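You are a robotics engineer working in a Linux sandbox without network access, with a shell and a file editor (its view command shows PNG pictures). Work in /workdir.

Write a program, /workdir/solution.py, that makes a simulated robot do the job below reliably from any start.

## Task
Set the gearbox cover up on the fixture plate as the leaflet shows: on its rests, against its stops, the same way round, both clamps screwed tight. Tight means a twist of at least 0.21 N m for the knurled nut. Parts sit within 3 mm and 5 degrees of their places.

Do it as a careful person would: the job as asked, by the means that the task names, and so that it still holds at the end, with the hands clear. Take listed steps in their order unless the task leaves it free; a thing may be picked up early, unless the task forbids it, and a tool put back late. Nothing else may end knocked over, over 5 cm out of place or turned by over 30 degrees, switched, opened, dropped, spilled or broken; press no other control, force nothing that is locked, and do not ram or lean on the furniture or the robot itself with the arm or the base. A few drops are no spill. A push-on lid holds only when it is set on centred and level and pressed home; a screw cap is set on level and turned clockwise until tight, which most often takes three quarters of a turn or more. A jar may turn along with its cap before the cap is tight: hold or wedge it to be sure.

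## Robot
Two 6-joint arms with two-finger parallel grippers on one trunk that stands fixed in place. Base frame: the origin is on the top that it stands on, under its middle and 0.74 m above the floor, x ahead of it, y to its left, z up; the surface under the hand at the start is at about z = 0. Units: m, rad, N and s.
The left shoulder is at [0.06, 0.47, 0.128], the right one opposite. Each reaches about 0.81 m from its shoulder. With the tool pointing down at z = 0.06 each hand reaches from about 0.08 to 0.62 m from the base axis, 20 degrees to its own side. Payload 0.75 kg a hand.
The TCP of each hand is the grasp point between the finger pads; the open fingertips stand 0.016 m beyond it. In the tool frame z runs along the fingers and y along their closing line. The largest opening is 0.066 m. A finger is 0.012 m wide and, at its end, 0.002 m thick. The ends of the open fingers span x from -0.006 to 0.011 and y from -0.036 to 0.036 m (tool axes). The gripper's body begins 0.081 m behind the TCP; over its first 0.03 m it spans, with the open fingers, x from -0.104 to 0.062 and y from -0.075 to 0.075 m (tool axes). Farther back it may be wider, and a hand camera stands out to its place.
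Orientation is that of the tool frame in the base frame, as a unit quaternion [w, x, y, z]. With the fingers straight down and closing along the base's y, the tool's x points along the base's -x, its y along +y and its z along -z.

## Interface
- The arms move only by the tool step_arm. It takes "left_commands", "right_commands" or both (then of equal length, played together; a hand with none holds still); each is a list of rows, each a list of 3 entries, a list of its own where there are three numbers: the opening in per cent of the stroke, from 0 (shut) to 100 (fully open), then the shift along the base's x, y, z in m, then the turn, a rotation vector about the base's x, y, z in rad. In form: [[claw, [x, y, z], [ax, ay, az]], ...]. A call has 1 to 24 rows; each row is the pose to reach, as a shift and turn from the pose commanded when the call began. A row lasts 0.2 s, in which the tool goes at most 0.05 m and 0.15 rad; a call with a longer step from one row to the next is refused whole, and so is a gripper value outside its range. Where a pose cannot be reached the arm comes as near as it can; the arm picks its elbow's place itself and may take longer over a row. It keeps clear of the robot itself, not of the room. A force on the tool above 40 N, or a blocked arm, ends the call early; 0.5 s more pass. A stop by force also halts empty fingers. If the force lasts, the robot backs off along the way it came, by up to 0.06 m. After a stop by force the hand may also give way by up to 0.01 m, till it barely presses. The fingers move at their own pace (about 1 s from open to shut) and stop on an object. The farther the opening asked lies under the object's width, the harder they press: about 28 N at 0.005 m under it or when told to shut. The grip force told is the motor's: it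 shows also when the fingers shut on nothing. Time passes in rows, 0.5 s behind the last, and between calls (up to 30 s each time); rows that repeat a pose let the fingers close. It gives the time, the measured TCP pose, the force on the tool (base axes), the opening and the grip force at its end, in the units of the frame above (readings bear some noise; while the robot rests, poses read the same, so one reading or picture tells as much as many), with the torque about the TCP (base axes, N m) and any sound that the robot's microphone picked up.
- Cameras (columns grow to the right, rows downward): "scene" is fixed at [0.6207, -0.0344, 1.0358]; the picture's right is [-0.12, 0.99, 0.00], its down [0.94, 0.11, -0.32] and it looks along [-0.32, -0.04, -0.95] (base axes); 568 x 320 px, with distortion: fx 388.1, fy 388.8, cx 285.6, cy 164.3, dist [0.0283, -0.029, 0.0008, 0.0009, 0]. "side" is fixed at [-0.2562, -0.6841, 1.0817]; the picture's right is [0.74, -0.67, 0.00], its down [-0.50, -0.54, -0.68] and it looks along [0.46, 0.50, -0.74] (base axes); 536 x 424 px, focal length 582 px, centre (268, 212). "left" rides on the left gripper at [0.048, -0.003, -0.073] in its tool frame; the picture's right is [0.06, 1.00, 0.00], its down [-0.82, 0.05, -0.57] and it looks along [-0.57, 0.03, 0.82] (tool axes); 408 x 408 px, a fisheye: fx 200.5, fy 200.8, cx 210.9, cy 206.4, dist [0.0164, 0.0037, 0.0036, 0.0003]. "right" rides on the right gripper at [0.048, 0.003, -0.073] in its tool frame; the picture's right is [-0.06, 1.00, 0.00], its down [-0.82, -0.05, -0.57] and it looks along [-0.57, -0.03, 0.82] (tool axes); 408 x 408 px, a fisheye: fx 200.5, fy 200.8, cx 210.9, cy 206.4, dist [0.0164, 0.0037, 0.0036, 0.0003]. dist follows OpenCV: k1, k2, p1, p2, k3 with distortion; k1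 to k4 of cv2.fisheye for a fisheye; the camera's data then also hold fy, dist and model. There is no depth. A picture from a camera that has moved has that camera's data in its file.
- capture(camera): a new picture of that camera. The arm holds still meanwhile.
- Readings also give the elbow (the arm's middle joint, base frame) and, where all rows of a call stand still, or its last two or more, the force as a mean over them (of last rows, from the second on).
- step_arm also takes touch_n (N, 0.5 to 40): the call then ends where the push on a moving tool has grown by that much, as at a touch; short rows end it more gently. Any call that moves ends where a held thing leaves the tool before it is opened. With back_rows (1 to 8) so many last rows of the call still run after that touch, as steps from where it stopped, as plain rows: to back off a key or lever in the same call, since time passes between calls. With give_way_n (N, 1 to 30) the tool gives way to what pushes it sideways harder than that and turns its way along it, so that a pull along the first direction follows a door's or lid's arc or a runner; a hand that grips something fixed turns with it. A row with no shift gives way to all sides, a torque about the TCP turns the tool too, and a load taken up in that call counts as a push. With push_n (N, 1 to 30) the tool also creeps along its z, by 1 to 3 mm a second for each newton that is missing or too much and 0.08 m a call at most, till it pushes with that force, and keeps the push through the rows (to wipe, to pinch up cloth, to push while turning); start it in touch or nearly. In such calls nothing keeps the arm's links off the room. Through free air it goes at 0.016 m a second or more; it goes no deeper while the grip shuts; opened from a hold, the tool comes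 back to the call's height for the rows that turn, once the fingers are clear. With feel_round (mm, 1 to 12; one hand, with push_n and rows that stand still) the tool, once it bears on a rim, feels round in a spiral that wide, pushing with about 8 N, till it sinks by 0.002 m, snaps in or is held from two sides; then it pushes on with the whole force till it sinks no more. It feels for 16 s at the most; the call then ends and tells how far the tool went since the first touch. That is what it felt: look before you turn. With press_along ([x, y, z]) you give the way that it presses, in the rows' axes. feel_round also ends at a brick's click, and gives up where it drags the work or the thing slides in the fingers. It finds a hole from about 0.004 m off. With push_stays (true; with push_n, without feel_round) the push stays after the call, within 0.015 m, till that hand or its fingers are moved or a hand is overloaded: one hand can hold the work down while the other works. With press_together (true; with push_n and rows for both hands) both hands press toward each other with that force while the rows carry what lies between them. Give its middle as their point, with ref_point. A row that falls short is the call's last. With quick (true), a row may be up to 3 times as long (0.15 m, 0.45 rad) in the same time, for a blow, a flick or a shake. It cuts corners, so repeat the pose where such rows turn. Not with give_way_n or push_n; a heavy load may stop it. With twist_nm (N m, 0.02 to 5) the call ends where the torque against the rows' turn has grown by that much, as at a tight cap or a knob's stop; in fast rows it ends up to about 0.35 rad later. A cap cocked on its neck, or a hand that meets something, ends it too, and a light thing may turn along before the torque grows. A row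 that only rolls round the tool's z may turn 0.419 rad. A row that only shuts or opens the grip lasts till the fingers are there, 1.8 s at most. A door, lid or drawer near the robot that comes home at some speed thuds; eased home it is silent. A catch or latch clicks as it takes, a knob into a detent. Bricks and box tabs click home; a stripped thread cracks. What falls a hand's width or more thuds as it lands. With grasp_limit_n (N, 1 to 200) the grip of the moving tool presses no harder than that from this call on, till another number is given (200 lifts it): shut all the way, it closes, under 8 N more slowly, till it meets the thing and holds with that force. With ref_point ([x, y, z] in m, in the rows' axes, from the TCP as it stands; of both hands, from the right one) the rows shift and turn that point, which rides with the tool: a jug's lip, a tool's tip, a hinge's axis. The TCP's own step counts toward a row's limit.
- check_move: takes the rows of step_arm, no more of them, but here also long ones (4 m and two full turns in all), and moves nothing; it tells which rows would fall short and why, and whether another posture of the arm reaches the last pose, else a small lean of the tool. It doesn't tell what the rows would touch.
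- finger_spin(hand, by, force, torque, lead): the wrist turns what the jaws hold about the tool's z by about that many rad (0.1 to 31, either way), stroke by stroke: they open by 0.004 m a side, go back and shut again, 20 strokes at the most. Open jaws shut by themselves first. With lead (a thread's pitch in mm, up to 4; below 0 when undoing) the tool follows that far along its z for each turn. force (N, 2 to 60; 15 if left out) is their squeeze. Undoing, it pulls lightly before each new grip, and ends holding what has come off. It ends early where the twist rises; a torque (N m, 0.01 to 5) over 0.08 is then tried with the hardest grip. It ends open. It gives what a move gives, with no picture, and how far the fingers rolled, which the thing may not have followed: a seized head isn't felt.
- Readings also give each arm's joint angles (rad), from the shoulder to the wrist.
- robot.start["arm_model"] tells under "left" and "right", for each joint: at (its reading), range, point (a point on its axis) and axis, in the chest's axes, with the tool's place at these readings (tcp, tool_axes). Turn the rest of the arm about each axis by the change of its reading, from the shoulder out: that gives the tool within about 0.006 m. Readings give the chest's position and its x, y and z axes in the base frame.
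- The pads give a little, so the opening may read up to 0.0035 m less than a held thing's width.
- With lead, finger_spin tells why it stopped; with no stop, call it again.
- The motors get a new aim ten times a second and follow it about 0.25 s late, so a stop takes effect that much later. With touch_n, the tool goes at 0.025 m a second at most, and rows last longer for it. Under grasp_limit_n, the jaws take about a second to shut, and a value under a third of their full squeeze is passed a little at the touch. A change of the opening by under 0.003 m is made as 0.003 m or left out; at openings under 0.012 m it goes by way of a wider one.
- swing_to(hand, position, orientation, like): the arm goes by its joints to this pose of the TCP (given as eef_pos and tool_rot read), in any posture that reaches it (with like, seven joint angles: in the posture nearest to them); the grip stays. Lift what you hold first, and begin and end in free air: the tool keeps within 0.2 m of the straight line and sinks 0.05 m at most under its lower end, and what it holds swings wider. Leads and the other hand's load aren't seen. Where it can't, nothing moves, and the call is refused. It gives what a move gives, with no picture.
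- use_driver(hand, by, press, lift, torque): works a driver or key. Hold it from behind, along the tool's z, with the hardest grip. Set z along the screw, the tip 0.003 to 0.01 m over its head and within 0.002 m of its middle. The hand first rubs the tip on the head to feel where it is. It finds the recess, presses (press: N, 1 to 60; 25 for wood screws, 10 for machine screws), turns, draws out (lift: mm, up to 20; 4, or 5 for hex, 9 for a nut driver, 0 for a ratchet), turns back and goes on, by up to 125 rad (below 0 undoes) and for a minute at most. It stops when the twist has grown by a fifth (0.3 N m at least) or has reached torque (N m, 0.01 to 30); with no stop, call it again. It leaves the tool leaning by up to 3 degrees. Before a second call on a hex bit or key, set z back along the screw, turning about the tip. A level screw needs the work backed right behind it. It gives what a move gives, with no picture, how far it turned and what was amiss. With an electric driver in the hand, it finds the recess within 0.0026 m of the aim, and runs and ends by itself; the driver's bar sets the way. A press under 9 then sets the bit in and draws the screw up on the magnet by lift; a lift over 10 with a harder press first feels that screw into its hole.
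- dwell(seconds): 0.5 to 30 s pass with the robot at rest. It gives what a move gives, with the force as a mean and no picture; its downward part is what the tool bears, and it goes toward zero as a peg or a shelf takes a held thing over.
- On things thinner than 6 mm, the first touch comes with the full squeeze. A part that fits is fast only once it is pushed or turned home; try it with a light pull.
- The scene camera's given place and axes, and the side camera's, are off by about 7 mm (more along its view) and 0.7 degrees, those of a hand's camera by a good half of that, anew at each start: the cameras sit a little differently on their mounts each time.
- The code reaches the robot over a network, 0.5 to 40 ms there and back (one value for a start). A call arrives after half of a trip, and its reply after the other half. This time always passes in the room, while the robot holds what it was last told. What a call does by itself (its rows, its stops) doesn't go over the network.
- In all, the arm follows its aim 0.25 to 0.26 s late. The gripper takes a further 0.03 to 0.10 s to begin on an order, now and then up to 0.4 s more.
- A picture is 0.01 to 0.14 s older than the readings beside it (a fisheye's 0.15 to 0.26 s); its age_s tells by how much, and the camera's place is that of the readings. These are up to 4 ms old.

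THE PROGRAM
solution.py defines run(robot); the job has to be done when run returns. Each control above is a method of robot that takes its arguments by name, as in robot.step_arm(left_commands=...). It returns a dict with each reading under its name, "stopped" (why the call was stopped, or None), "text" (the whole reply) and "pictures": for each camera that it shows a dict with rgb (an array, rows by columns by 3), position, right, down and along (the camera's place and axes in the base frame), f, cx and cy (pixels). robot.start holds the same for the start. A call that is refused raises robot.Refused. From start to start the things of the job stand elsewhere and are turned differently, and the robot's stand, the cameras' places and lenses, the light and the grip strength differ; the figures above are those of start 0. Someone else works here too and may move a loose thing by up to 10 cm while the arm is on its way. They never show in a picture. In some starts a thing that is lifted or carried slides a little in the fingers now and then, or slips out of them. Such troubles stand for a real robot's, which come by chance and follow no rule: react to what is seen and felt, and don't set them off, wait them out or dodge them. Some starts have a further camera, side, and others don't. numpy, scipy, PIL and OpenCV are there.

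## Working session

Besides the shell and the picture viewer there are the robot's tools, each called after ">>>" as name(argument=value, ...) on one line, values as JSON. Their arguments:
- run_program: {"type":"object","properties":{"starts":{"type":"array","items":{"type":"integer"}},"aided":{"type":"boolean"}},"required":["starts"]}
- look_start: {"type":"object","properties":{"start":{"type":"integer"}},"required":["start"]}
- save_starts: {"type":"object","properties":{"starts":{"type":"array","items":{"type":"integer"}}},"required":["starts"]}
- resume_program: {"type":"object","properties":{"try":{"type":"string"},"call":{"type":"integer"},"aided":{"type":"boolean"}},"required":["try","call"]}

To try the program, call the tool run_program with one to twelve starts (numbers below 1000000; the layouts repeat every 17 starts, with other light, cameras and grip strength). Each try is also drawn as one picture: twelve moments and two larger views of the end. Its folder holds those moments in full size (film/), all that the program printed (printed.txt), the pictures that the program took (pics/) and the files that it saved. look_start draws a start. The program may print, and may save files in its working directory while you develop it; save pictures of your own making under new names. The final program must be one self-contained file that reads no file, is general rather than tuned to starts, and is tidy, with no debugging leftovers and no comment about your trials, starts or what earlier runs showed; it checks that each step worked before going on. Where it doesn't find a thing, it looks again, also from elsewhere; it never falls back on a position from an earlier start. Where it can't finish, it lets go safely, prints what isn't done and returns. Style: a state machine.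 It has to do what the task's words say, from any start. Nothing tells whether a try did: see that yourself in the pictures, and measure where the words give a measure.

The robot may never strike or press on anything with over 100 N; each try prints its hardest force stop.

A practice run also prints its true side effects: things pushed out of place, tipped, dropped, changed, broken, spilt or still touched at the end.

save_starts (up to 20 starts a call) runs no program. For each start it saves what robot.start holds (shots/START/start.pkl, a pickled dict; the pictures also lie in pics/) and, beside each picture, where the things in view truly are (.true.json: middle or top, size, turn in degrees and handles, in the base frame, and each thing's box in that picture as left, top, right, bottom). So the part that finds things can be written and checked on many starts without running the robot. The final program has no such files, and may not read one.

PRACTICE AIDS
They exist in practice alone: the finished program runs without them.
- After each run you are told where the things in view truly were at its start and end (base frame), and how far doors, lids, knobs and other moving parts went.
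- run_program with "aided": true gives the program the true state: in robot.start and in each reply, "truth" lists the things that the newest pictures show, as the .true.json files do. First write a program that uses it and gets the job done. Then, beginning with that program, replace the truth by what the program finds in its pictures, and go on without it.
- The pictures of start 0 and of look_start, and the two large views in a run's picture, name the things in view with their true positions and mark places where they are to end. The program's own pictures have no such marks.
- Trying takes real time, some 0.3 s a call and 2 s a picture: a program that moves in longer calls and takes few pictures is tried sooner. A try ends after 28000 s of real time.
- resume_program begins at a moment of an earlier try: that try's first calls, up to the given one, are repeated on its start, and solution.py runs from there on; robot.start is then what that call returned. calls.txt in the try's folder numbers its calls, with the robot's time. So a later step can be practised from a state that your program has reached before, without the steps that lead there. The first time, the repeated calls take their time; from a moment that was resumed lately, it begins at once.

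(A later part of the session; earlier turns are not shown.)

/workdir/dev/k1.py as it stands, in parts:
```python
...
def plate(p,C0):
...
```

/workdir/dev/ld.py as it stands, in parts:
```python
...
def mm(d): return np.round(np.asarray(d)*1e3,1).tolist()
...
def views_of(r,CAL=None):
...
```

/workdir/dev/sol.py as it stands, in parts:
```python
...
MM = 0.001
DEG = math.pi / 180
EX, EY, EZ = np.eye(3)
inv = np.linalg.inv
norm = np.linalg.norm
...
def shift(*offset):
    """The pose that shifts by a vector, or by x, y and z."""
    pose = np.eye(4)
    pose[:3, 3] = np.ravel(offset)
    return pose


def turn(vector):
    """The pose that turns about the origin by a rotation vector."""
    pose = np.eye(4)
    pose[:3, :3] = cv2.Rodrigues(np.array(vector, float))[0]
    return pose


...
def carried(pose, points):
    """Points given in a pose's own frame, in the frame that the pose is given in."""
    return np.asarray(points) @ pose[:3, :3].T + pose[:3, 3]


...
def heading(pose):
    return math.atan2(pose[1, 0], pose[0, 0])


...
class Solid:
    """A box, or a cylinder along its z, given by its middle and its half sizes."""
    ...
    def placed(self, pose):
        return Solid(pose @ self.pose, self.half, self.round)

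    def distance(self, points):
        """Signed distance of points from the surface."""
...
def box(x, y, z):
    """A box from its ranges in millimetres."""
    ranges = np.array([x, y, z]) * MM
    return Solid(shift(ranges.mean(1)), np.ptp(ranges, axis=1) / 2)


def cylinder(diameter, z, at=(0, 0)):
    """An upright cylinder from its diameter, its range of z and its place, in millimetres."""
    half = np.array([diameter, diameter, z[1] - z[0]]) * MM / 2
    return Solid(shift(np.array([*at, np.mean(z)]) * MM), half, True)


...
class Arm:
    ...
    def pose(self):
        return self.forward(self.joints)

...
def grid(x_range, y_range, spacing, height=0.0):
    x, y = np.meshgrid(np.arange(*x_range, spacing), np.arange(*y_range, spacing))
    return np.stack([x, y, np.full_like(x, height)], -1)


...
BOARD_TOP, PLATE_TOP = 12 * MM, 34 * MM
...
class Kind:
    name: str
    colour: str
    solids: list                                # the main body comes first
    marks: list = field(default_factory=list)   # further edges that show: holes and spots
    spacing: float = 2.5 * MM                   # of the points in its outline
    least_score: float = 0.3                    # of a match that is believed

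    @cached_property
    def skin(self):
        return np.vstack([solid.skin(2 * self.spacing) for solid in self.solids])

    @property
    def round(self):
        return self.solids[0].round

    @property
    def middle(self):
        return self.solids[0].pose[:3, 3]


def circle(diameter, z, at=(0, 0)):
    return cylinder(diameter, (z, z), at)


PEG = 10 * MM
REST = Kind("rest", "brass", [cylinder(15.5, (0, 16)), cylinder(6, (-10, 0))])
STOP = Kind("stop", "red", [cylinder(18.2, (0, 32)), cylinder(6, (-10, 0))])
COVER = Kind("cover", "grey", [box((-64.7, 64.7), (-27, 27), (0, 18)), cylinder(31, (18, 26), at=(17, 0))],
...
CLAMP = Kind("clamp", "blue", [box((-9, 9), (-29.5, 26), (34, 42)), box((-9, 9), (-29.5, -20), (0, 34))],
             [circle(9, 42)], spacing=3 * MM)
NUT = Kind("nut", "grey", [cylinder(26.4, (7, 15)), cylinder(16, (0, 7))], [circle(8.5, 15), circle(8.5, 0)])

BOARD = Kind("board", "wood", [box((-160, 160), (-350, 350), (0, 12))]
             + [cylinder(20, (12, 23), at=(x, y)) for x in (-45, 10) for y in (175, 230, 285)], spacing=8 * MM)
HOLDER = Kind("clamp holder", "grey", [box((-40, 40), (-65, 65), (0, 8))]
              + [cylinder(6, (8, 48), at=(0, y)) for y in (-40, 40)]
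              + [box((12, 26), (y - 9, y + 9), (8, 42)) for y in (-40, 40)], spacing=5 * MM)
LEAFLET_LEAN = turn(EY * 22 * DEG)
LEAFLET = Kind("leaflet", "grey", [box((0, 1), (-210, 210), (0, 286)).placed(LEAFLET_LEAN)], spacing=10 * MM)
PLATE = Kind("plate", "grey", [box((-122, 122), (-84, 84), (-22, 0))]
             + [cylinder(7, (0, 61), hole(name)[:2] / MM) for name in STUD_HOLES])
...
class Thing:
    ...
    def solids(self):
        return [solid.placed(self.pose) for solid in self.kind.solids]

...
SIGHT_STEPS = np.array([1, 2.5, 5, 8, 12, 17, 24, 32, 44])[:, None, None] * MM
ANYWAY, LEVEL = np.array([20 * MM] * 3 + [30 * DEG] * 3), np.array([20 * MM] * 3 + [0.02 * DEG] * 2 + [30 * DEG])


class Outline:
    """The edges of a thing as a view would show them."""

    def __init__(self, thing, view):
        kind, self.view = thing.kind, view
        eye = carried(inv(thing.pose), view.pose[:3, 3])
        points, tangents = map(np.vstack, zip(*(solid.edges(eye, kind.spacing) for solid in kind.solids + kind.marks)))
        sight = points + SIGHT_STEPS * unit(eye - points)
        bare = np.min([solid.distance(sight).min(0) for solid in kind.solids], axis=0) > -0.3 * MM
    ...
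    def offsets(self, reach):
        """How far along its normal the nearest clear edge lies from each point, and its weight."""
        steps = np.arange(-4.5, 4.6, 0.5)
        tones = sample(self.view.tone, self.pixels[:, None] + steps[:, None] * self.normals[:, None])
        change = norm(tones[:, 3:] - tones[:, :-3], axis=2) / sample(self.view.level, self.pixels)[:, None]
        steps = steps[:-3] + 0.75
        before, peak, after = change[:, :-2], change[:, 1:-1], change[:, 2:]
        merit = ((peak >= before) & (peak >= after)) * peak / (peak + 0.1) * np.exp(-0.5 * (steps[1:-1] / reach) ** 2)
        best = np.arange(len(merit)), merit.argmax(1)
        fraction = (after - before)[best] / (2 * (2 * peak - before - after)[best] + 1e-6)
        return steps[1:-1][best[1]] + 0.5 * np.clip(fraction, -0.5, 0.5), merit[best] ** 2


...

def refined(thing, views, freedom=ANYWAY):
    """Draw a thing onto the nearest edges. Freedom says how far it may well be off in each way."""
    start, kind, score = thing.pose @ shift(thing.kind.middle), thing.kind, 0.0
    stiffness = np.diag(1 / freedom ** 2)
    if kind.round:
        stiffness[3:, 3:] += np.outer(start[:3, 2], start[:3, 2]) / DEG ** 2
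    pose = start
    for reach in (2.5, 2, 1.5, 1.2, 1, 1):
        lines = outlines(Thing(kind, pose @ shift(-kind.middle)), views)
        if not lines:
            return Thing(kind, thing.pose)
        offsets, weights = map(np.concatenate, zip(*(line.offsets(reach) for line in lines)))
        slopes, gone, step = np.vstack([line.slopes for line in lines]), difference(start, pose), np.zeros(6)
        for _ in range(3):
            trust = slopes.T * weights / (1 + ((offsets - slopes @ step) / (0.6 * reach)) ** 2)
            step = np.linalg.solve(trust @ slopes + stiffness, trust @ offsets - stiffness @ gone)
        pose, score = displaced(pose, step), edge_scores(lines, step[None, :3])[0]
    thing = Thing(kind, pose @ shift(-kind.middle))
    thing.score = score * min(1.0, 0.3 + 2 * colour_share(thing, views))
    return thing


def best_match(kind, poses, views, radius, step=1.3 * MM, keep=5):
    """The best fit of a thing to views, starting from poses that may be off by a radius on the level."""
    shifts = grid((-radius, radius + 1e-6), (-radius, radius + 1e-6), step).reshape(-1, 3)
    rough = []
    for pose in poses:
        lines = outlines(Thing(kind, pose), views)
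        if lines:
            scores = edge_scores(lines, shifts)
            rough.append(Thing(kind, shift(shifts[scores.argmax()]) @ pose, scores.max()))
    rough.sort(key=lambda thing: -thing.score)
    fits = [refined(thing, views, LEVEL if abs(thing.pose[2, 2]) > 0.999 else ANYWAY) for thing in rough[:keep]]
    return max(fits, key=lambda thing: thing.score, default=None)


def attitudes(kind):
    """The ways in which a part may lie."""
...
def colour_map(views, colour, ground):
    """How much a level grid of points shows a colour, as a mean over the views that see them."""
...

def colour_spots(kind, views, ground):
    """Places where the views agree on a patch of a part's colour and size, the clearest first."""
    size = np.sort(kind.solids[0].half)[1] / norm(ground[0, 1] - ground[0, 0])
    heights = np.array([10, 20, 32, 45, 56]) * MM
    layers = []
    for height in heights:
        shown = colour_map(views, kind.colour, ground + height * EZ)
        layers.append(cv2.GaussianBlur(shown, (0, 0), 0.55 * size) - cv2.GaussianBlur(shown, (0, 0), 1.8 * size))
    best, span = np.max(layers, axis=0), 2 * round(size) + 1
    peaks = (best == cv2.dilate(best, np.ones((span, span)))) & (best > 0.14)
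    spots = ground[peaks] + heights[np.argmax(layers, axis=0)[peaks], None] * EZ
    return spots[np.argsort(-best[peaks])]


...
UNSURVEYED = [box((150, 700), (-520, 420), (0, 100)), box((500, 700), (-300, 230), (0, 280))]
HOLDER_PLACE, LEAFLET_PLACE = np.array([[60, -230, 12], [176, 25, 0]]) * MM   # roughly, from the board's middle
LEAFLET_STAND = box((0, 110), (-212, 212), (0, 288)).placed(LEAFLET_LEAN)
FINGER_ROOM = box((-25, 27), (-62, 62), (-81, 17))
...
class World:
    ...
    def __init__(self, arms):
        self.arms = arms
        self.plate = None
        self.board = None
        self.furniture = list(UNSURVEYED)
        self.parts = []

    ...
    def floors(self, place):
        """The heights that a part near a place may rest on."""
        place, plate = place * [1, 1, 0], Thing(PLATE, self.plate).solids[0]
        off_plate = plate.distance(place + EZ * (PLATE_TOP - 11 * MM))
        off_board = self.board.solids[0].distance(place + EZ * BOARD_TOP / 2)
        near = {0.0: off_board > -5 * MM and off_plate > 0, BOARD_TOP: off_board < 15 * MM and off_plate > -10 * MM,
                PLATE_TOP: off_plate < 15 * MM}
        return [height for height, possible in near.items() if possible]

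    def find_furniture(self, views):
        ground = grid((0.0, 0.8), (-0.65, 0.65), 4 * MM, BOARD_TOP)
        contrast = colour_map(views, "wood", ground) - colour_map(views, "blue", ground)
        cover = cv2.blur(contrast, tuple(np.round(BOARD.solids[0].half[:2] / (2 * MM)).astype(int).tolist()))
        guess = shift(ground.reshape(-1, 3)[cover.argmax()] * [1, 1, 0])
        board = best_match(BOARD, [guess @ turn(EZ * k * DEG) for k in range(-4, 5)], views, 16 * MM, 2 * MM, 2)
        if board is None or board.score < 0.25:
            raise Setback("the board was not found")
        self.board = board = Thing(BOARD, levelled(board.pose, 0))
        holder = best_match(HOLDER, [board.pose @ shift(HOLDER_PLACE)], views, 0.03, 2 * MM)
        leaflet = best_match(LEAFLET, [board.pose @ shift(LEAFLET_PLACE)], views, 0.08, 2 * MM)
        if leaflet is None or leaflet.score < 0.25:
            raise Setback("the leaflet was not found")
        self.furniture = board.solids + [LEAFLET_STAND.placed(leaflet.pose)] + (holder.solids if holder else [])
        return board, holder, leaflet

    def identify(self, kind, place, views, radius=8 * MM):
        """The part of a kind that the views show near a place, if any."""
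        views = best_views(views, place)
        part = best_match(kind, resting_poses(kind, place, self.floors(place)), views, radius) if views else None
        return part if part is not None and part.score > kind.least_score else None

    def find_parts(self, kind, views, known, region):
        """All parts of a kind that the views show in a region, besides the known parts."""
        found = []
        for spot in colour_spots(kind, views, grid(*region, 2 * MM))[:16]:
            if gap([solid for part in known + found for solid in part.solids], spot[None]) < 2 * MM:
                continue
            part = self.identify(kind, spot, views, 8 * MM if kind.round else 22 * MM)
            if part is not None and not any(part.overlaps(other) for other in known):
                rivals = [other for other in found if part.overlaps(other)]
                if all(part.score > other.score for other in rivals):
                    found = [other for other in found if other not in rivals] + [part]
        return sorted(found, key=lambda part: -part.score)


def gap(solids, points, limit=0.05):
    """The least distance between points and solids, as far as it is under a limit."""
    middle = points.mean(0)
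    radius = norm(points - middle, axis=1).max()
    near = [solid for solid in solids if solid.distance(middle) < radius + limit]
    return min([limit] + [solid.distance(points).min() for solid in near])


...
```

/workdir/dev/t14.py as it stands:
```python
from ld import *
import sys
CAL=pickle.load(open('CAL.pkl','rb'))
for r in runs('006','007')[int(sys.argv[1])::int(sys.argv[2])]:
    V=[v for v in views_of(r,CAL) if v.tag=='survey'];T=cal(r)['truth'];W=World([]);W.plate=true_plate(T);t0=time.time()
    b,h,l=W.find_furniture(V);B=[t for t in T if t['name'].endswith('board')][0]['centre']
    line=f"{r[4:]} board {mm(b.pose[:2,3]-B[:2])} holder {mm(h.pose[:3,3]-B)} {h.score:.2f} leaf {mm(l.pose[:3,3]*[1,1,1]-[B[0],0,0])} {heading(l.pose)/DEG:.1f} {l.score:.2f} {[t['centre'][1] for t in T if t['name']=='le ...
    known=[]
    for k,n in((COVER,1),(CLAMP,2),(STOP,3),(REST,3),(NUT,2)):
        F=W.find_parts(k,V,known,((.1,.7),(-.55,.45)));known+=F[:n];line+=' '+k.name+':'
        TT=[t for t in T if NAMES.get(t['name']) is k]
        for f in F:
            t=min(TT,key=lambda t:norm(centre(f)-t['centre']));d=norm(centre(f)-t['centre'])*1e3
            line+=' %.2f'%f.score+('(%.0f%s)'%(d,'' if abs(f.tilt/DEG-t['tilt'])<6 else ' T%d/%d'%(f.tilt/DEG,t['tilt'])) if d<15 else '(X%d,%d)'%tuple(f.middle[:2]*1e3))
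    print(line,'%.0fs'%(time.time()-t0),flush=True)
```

View /workdir/v/a.png

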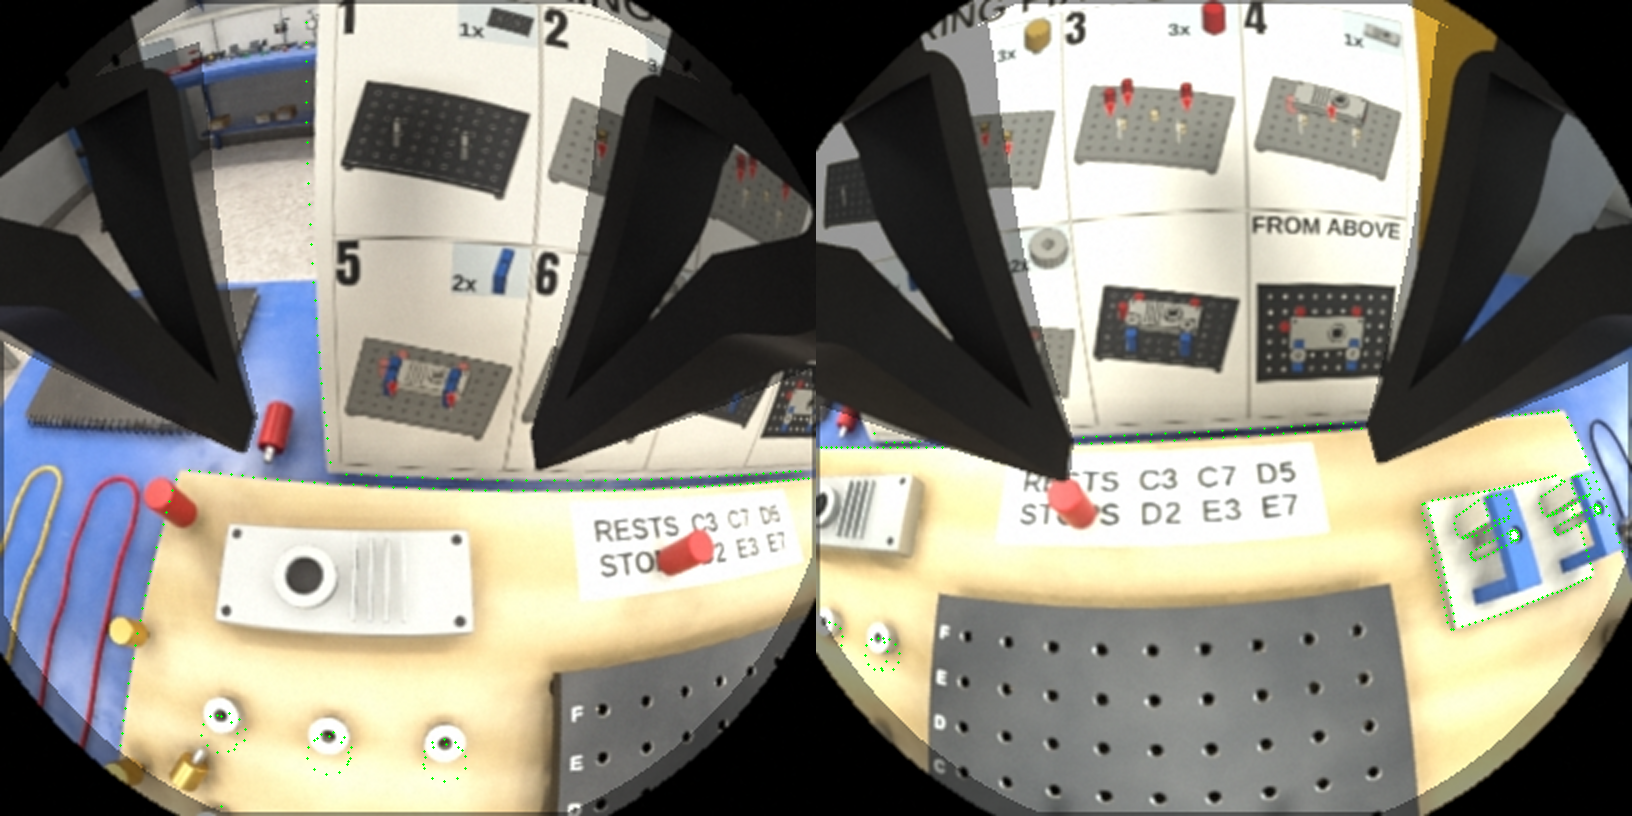

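```bash
cd /workdir/src; python - <<'E'
def rep(a,b):
    global s
    assert s.count(a)==1,a
    s=s.replace(a,b)
s=open('e_parts.py').read()
rep("cylinder(20, (12, 23), at=(x, y)) for x in (-45, 10)","cylinder(18, (12, 23), at=(x, y)) for x in (-45, 20)")
rep("EY * 22 * DEG","EY * 25 * DEG");rep("(0, 286)","(0, 292)")
open('e_parts.py','w').write(s)
s=open('f_match.py').read()
a=s.index("ANYWAY, LEVEL");b=s.index("class Outline")
s=s[:a]+'''# How far a thing may well be from where it is supposed: along the base's axes, and about them.
FREE = np.r_[[20 * MM] * 3, [30 * DEG] * 3]
LYING = np.r_[20 * MM, 20 * MM, 1.5 * MM, [10 * DEG] * 3]
STANDING = np.r_[20 * MM, 20 * MM, 0.8 * MM, 0.02 * DEG, 0.02 * DEG, 30 * DEG]


'''+s[b:]
rep("freedom=ANYWAY","freedom")
rep("LEVEL if abs(thing.pose[2, 2]) > 0.999 else ANYWAY","STANDING if abs(thing.pose[2, 2]) > 0.999 else LYING")
rep("merit[best] ** 2\n","merit[best] ** 2 * min(1.0, 25 / len(merit))\n")
a=s.index("def colour_spots")
s=s[:a]+'''def footprint_kernels(kind, spacing):
    """Filters that answer to a part's main body seen from above, against its surroundings."""
    body = Solid(np.eye(4), kind.solids[0].half, kind.round)
    reach = math.ceil((norm(body.half) + 9 * MM) / spacing) * spacing
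    cells = grid((-reach, reach + 1e-6), (-reach, reach + 1e-6), spacing)
    for attitude in attitudes(kind):
        if attitude[2, 2] > -0.01 and 0 <= heading(attitude @ turn(-EZ * math.pi / 2)) + math.pi / 2 < math.pi - 0.01:
            off = np.min([body.placed(attitude).distance(cells + z * MM * EZ) for z in (-6, -3, 0, 3, 6)], axis=0)
            inside, around = off < -MM, (off > 2 * MM) & (off < 9 * MM)
            yield (inside / inside.sum() - around / around.sum()).astype(np.float32)


def colour_spots(kind, views, region):
    """Places where the views agree on a patch of a part's colour and shape, the clearest first."""
    ground, kernels = grid(*region, 2 * MM), list(footprint_kernels(kind, 2 * MM))
    heights = np.array([10, 21, 32, 44, 57]) * MM
    maps = [colour_map(views, kind.colour, ground + height * EZ) for height in heights]
    layers = [np.max([cv2.filter2D(shown, -1, kernel) for kernel in kernels], axis=0) for shown in maps]
    best, span = np.max(layers, axis=0), 2 * round(max(kind.solids[0].half) / (2.5 * MM)) + 1
    peaks = (best == cv2.dilate(best, np.ones((span, span)))) & (best > 0.25)
    spots = ground[peaks] + heights[np.argmax(layers, axis=0)[peaks], None] * EZ
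    return spots[np.argsort(-best[peaks])]


'''
s=s.replace('''        if attitude[2, 2] > -0.01 and 0 <= heading(attitude @ turn(-EZ * math.pi / 2)) + math.pi / 2 < math.pi - 0.01:
''','''        if attitude[2, 2] > -0.01 and attitude[0, 1] <= 0:
''')
open('f_match.py','w').write(s)
s=open('g_world.py').read()
rep("[176, 25, 0]","[174, 25, 0]");rep("(0, 288)","(0, 294)")
rep("        self.board = None\n","        self.board = self.holder = None\n")
rep('''        place, plate = place * [1, 1, 0], Thing(PLATE, self.plate).solids[0]
        off_plate = plate.distance(place + EZ * (PLATE_TOP - 11 * MM))
        off_board = self.board.solids[0].distance(place + EZ * BOARD_TOP / 2)
        near = {0.0: off_board > -5 * MM and off_plate > 0, BOARD_TOP: off_board < 15 * MM and off_plate > -10 * MM,
                PLATE_TOP: off_plate < 15 * MM}
        return [height for height, possible in near.items() if possible]
''','''        heights = []
        for slab in (Thing(PLATE, self.plate), self.holder, self.board):
            body = slab.solids[0]
            off = (np.abs(carried(inv(body.pose), place)) - body.half)[:2].max()
            if off < 12 * MM:
                heights.append(body.pose[2, 3] + body.half[2])
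            if off < -12 * MM:
                return heights
        return heights + [0.0]
''')
rep('''        self.furniture = board.solids + [LEAFLET_STAND.placed(leaflet.pose)] + (holder.solids if holder else [])
''','''        self.holder = holder if holder and holder.score > 0.25 else Thing(HOLDER, board.pose @ shift(HOLDER_PLACE))
        self.furniture = board.solids + self.holder.solids + [LEAFLET_STAND.placed(leaflet.pose)]
''')
rep('''        for spot in colour_spots(kind, views, grid(*region, 2 * MM))[:16]:
            if gap([solid for part in known + found for solid in part.solids], spot[None]) < 2 * MM:
                continue
            part = self.identify(kind, spot, views, 8 * MM if kind.round else 22 * MM)
''','''        for spot in colour_spots(kind, views, region):
            taken = [solid for part in known + found for solid in part.solids] + self.furniture[-1:]
            if gap(taken + (self.board.solids[1:] if kind is NUT else []), spot[None]) < 2 * MM:
                continue
            tried += 1
            if tried > kind.count + 5:
                break
            part = self.identify(kind, spot, views)
''')
rep("        found = []\n","        found, tried = [], 0\n")
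open('g_world.py','w').write(s)
s=open('e_parts.py').read()
rep("    least_score:","    count: int = 1\n    least_score:")
rep("cylinder(6, (-10, 0))])\nSTOP","cylinder(6, (-10, 0))], count=3)\nSTOP");rep("cylinder(6, (-10, 0))])\nCOVER","cylinder(6, (-10, 0))], count=3)\nCOVER")
rep("spacing=3 * MM)","spacing=3 * MM, count=2)");rep("circle(8.5, 0)])","circle(8.5, 0)],\n           count=2)")
open('e_parts.py','w').write(s)
E
cd ..; python build.py -; cd dev; python - <<'E'
from ld import *
import sol
CAL=pickle.load(open('CAL.pkl','rb'));r='007_start2'
V=[v for v in views_of(r,CAL) if v.tag=='survey' or v.tag=='cal'][::2]
for a in range(22,30):
    K=Kind("leaflet","grey",[box((0,1),(-210,210),(0,265/math.cos(a*DEG))).placed(turn(EY*a*DEG))],spacing=10*MM)
    t=best_match(K,[shift(.495,-.05,0)],V,.006,2*MM);print(a,round(t.score,2),mm(t.pose[:3,3]),end='; ')
E
export OMP_NUM_THREADS=1 OPENBLAS_NUM_THREADS=1; python t14.py 0 2 > o1 & python t14.py 1 2 > o2; wait; cat o1 o2 | sed 's/board.*leaf/leaf/'
```

```text
22 0.41 [493.1, -50.3, -0.1]; 23 0.43 [493.1, -50.3, -0.1]; 24 0.45 [493.1, -50.2, 0.0]; 25 0.47 [493.1, -50.1, -0.1]; 26 0.48 [493.1, -50.1, -0.1]; 27 0.5 [492.9, -50.2, 0.1]; 28 0.51 [492.8, -50.3, 0.3]; 29 0.52 [492.6, -50.9, 0.9]; start0 leaf [179.2, -93.1, 0.1] 0.1 0.33 []
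    cover: 0.73(1) clamp: 0.80(1) 0.71(1) 0.49(X612,126) 0.33(X556,453) 0.33(X554,-333) stop: 0.89(1) 0.78(1) 0.71(10) 0.32(X259,296) rest: 0.73(1) 0.49(1) nut: 0.62(1) 0.53(X258,-513) 0.50(4 T26/90) 0.47(X258,-473) 16s
start2 leaf [171.2, -50.3, -0.1] 0.3 0.40 [-0.05]
    cover: 0.79(1) clamp: 0.82(0) 0.79(0) 0.31(X569,453) stop: 0.88(1) 0.79(1) 0.67(9) rest: 0.74(0) 0.43(1) nut: 0.76(3 T24/0) 0.45(4 T28/90) 0.42(X210,-507) 0.42(X210,-467) 0.36(X365,-373) 16s
start4 leaf [181.8, -47.9, 0.4] -0.6 0.30 [-0.048]
    cover: 0.72(1) 0.32(X624,326) clamp: 0.75(1) 0.74(1) 0.49(X142,-535) 0.34(X494,455) 0.31(X550,-293) stop: 0.90(1) 0.81(1) 0.79(2) 0.31(X262,348) 0.30(X262,385) rest: 0.71(1) 0.38(2) nut: 0.72(1) 0.68(1) 0.45(X257,-465) 0.41(X257,-423) 0.39(X708,417) 0.35(X705,358) 16s
start6 leaf [174.9, -49.8, 0.2] 0.0 0.34 []
    cover: 0.73(1) clamp: 0.77(1) 0.62(1) 0.36(X506,402) 0.33(X609,180) 0.31(X552,447) stop: 0.85(1) 0.67(1) 0.67(2) 0.33(X262,296) 0.32(X262,336) rest: 0.66(1) 0.55(1) nut: 0.72(2) 0.71(1) 0.46(X257,-512) 0.40(X258,-473) 0.31(X707,328) 15s
start8 leaf [174.5, -0.7, -0.0] 0.3 0.35 []
    cover: 0.67(0) clamp: 0.75(1) 0.71(1) 0.47(X145,-534) stop: 0.88(1) 0.88(1) 0.86(1) 0.33(X260,341) 0.31(X261,385) rest: 0.74(1) 0.67(0) 0.52(1) nut: 0.75(3 T25/0) 0.45(3 T28/53) 0.42(X266,-459) 0.42(X258,-421) 0.39(X704,354) 16s
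start10 leaf [180.7, -35.4, 0.3] 0.5 0.34 [-0.034]
    cover: 0.80(0) clamp: 0.78(1) 0.69(1) 0.34(X558,451) stop: 0.89(1) 0.83(0) 0.73(0) 0.52(X511,-71) 0.30(X260,337) rest: 0.76(1) 0.70(0) nut: 0.51(X259,-513) 0.47(X258,-474) 0.45(6 T30/90) 0.38(11) 15s
start12 leaf [174.5, -49.7, -0.1] 0.2 0.43 []
    cover: 0.73(1) clamp: 0.79(1) 0.76(1) 0.36(X624,182) 0.33(X555,453) stop: 0.89(2) 0.80(1) 0.62(1) 0.37(X260,295) rest: 0.63(1) nut: 0.75(1) 0.65(1) 0.53(X258,-469) 0.52(X258,-512) 15s
start1 leaf [176.4, 12.7, -0.3] -0.3 0.33 []
    cover: 0.72(1) clamp: 0.76(1) 0.73(1) 0.48(X145,-534) 0.43(X486,-280) stop: 0.88(2) 0.84(1) 0.83(2) 0.35(X259,342) 0.32(X259,382) rest: 0.76(2) 0.39(2) nut: 0.76(1) 0.73(1) 0.45(X260,-459) 0.42(X259,-420) 0.41(X702,435) 16s
start3 leaf [170.8, -50.6, 0.1] 0.0 0.36 [-0.05]
    cover: 0.77(0) 0.34(X440,-53) clamp: 0.81(1) 0.81(0) 0.34(X622,246) stop: 0.72(1) 0.60(1) 0.58(3 T82/75) rest: 0.73(0) 0.50(0) 0.36(1) nut: 0.77(1) 0.52(X592,403) 0.47(3 T27/90) 0.41(X212,-469) 0.41(X367,-380) 17s
start5 leaf [174.8, -2.3, -0.1] -0.3 0.38 []
    cover: 0.66(2) clamp: 0.75(2) 0.74(2) 0.48(X141,-533) 0.30(X550,238) stop: 0.85(2) 0.83(2) 0.62(1) 0.38(X264,387) 0.36(X264,342) rest: 0.74(2) 0.69(2) 0.56(1) nut: 0.73(2) 0.71(2) 0.44(X255,-463) 0.35(X709,432) 0.35(X705,358) 0.35(X255,-419) 15s
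start7 leaf [171.4, -50.7, 0.5] -0.1 0.39 []
    cover: 0.77(1) clamp: 0.80(1) stop: 0.86(1) 0.83(1) 0.81(0) rest: 0.73(2) 0.72(1) 0.66(0) nut: 0.87(3 T24/0) 0.70(1) 0.52(X374,-372) 0.49(X209,-470) 0.41(X209,-510) 15s
start9 leaf [172.9, -0.1, 0.2] 0.1 0.35 []
    cover: 0.69(0) clamp: 0.75(1) 0.74(1) 0.47(X153,-529) stop: 0.87(0) 0.84(1) 0.72(1) 0.39(X469,-45) 0.34(X261,341) 0.31(X260,384) rest: 0.72(1) 0.39(0) nut: 0.66(1) 0.47(X258,-464) 0.46(X218,27) 0.43(X260,-421) 0.42(2) 0.36(X704,442) 15s
start11 leaf [171.6, -50.6, 0.3] 0.6 0.32 []
    cover: 0.75(1) clamp: 0.82(1) 0.35(X546,452) stop: 0.88(1) 0.85(0) 0.82(1) rest: 0.65(1) 0.61(1) nut: 0.75(3 T24/0) 0.65(2 T20/0) 0.49(X209,-511) 0.48(X209,-470) 15s
```

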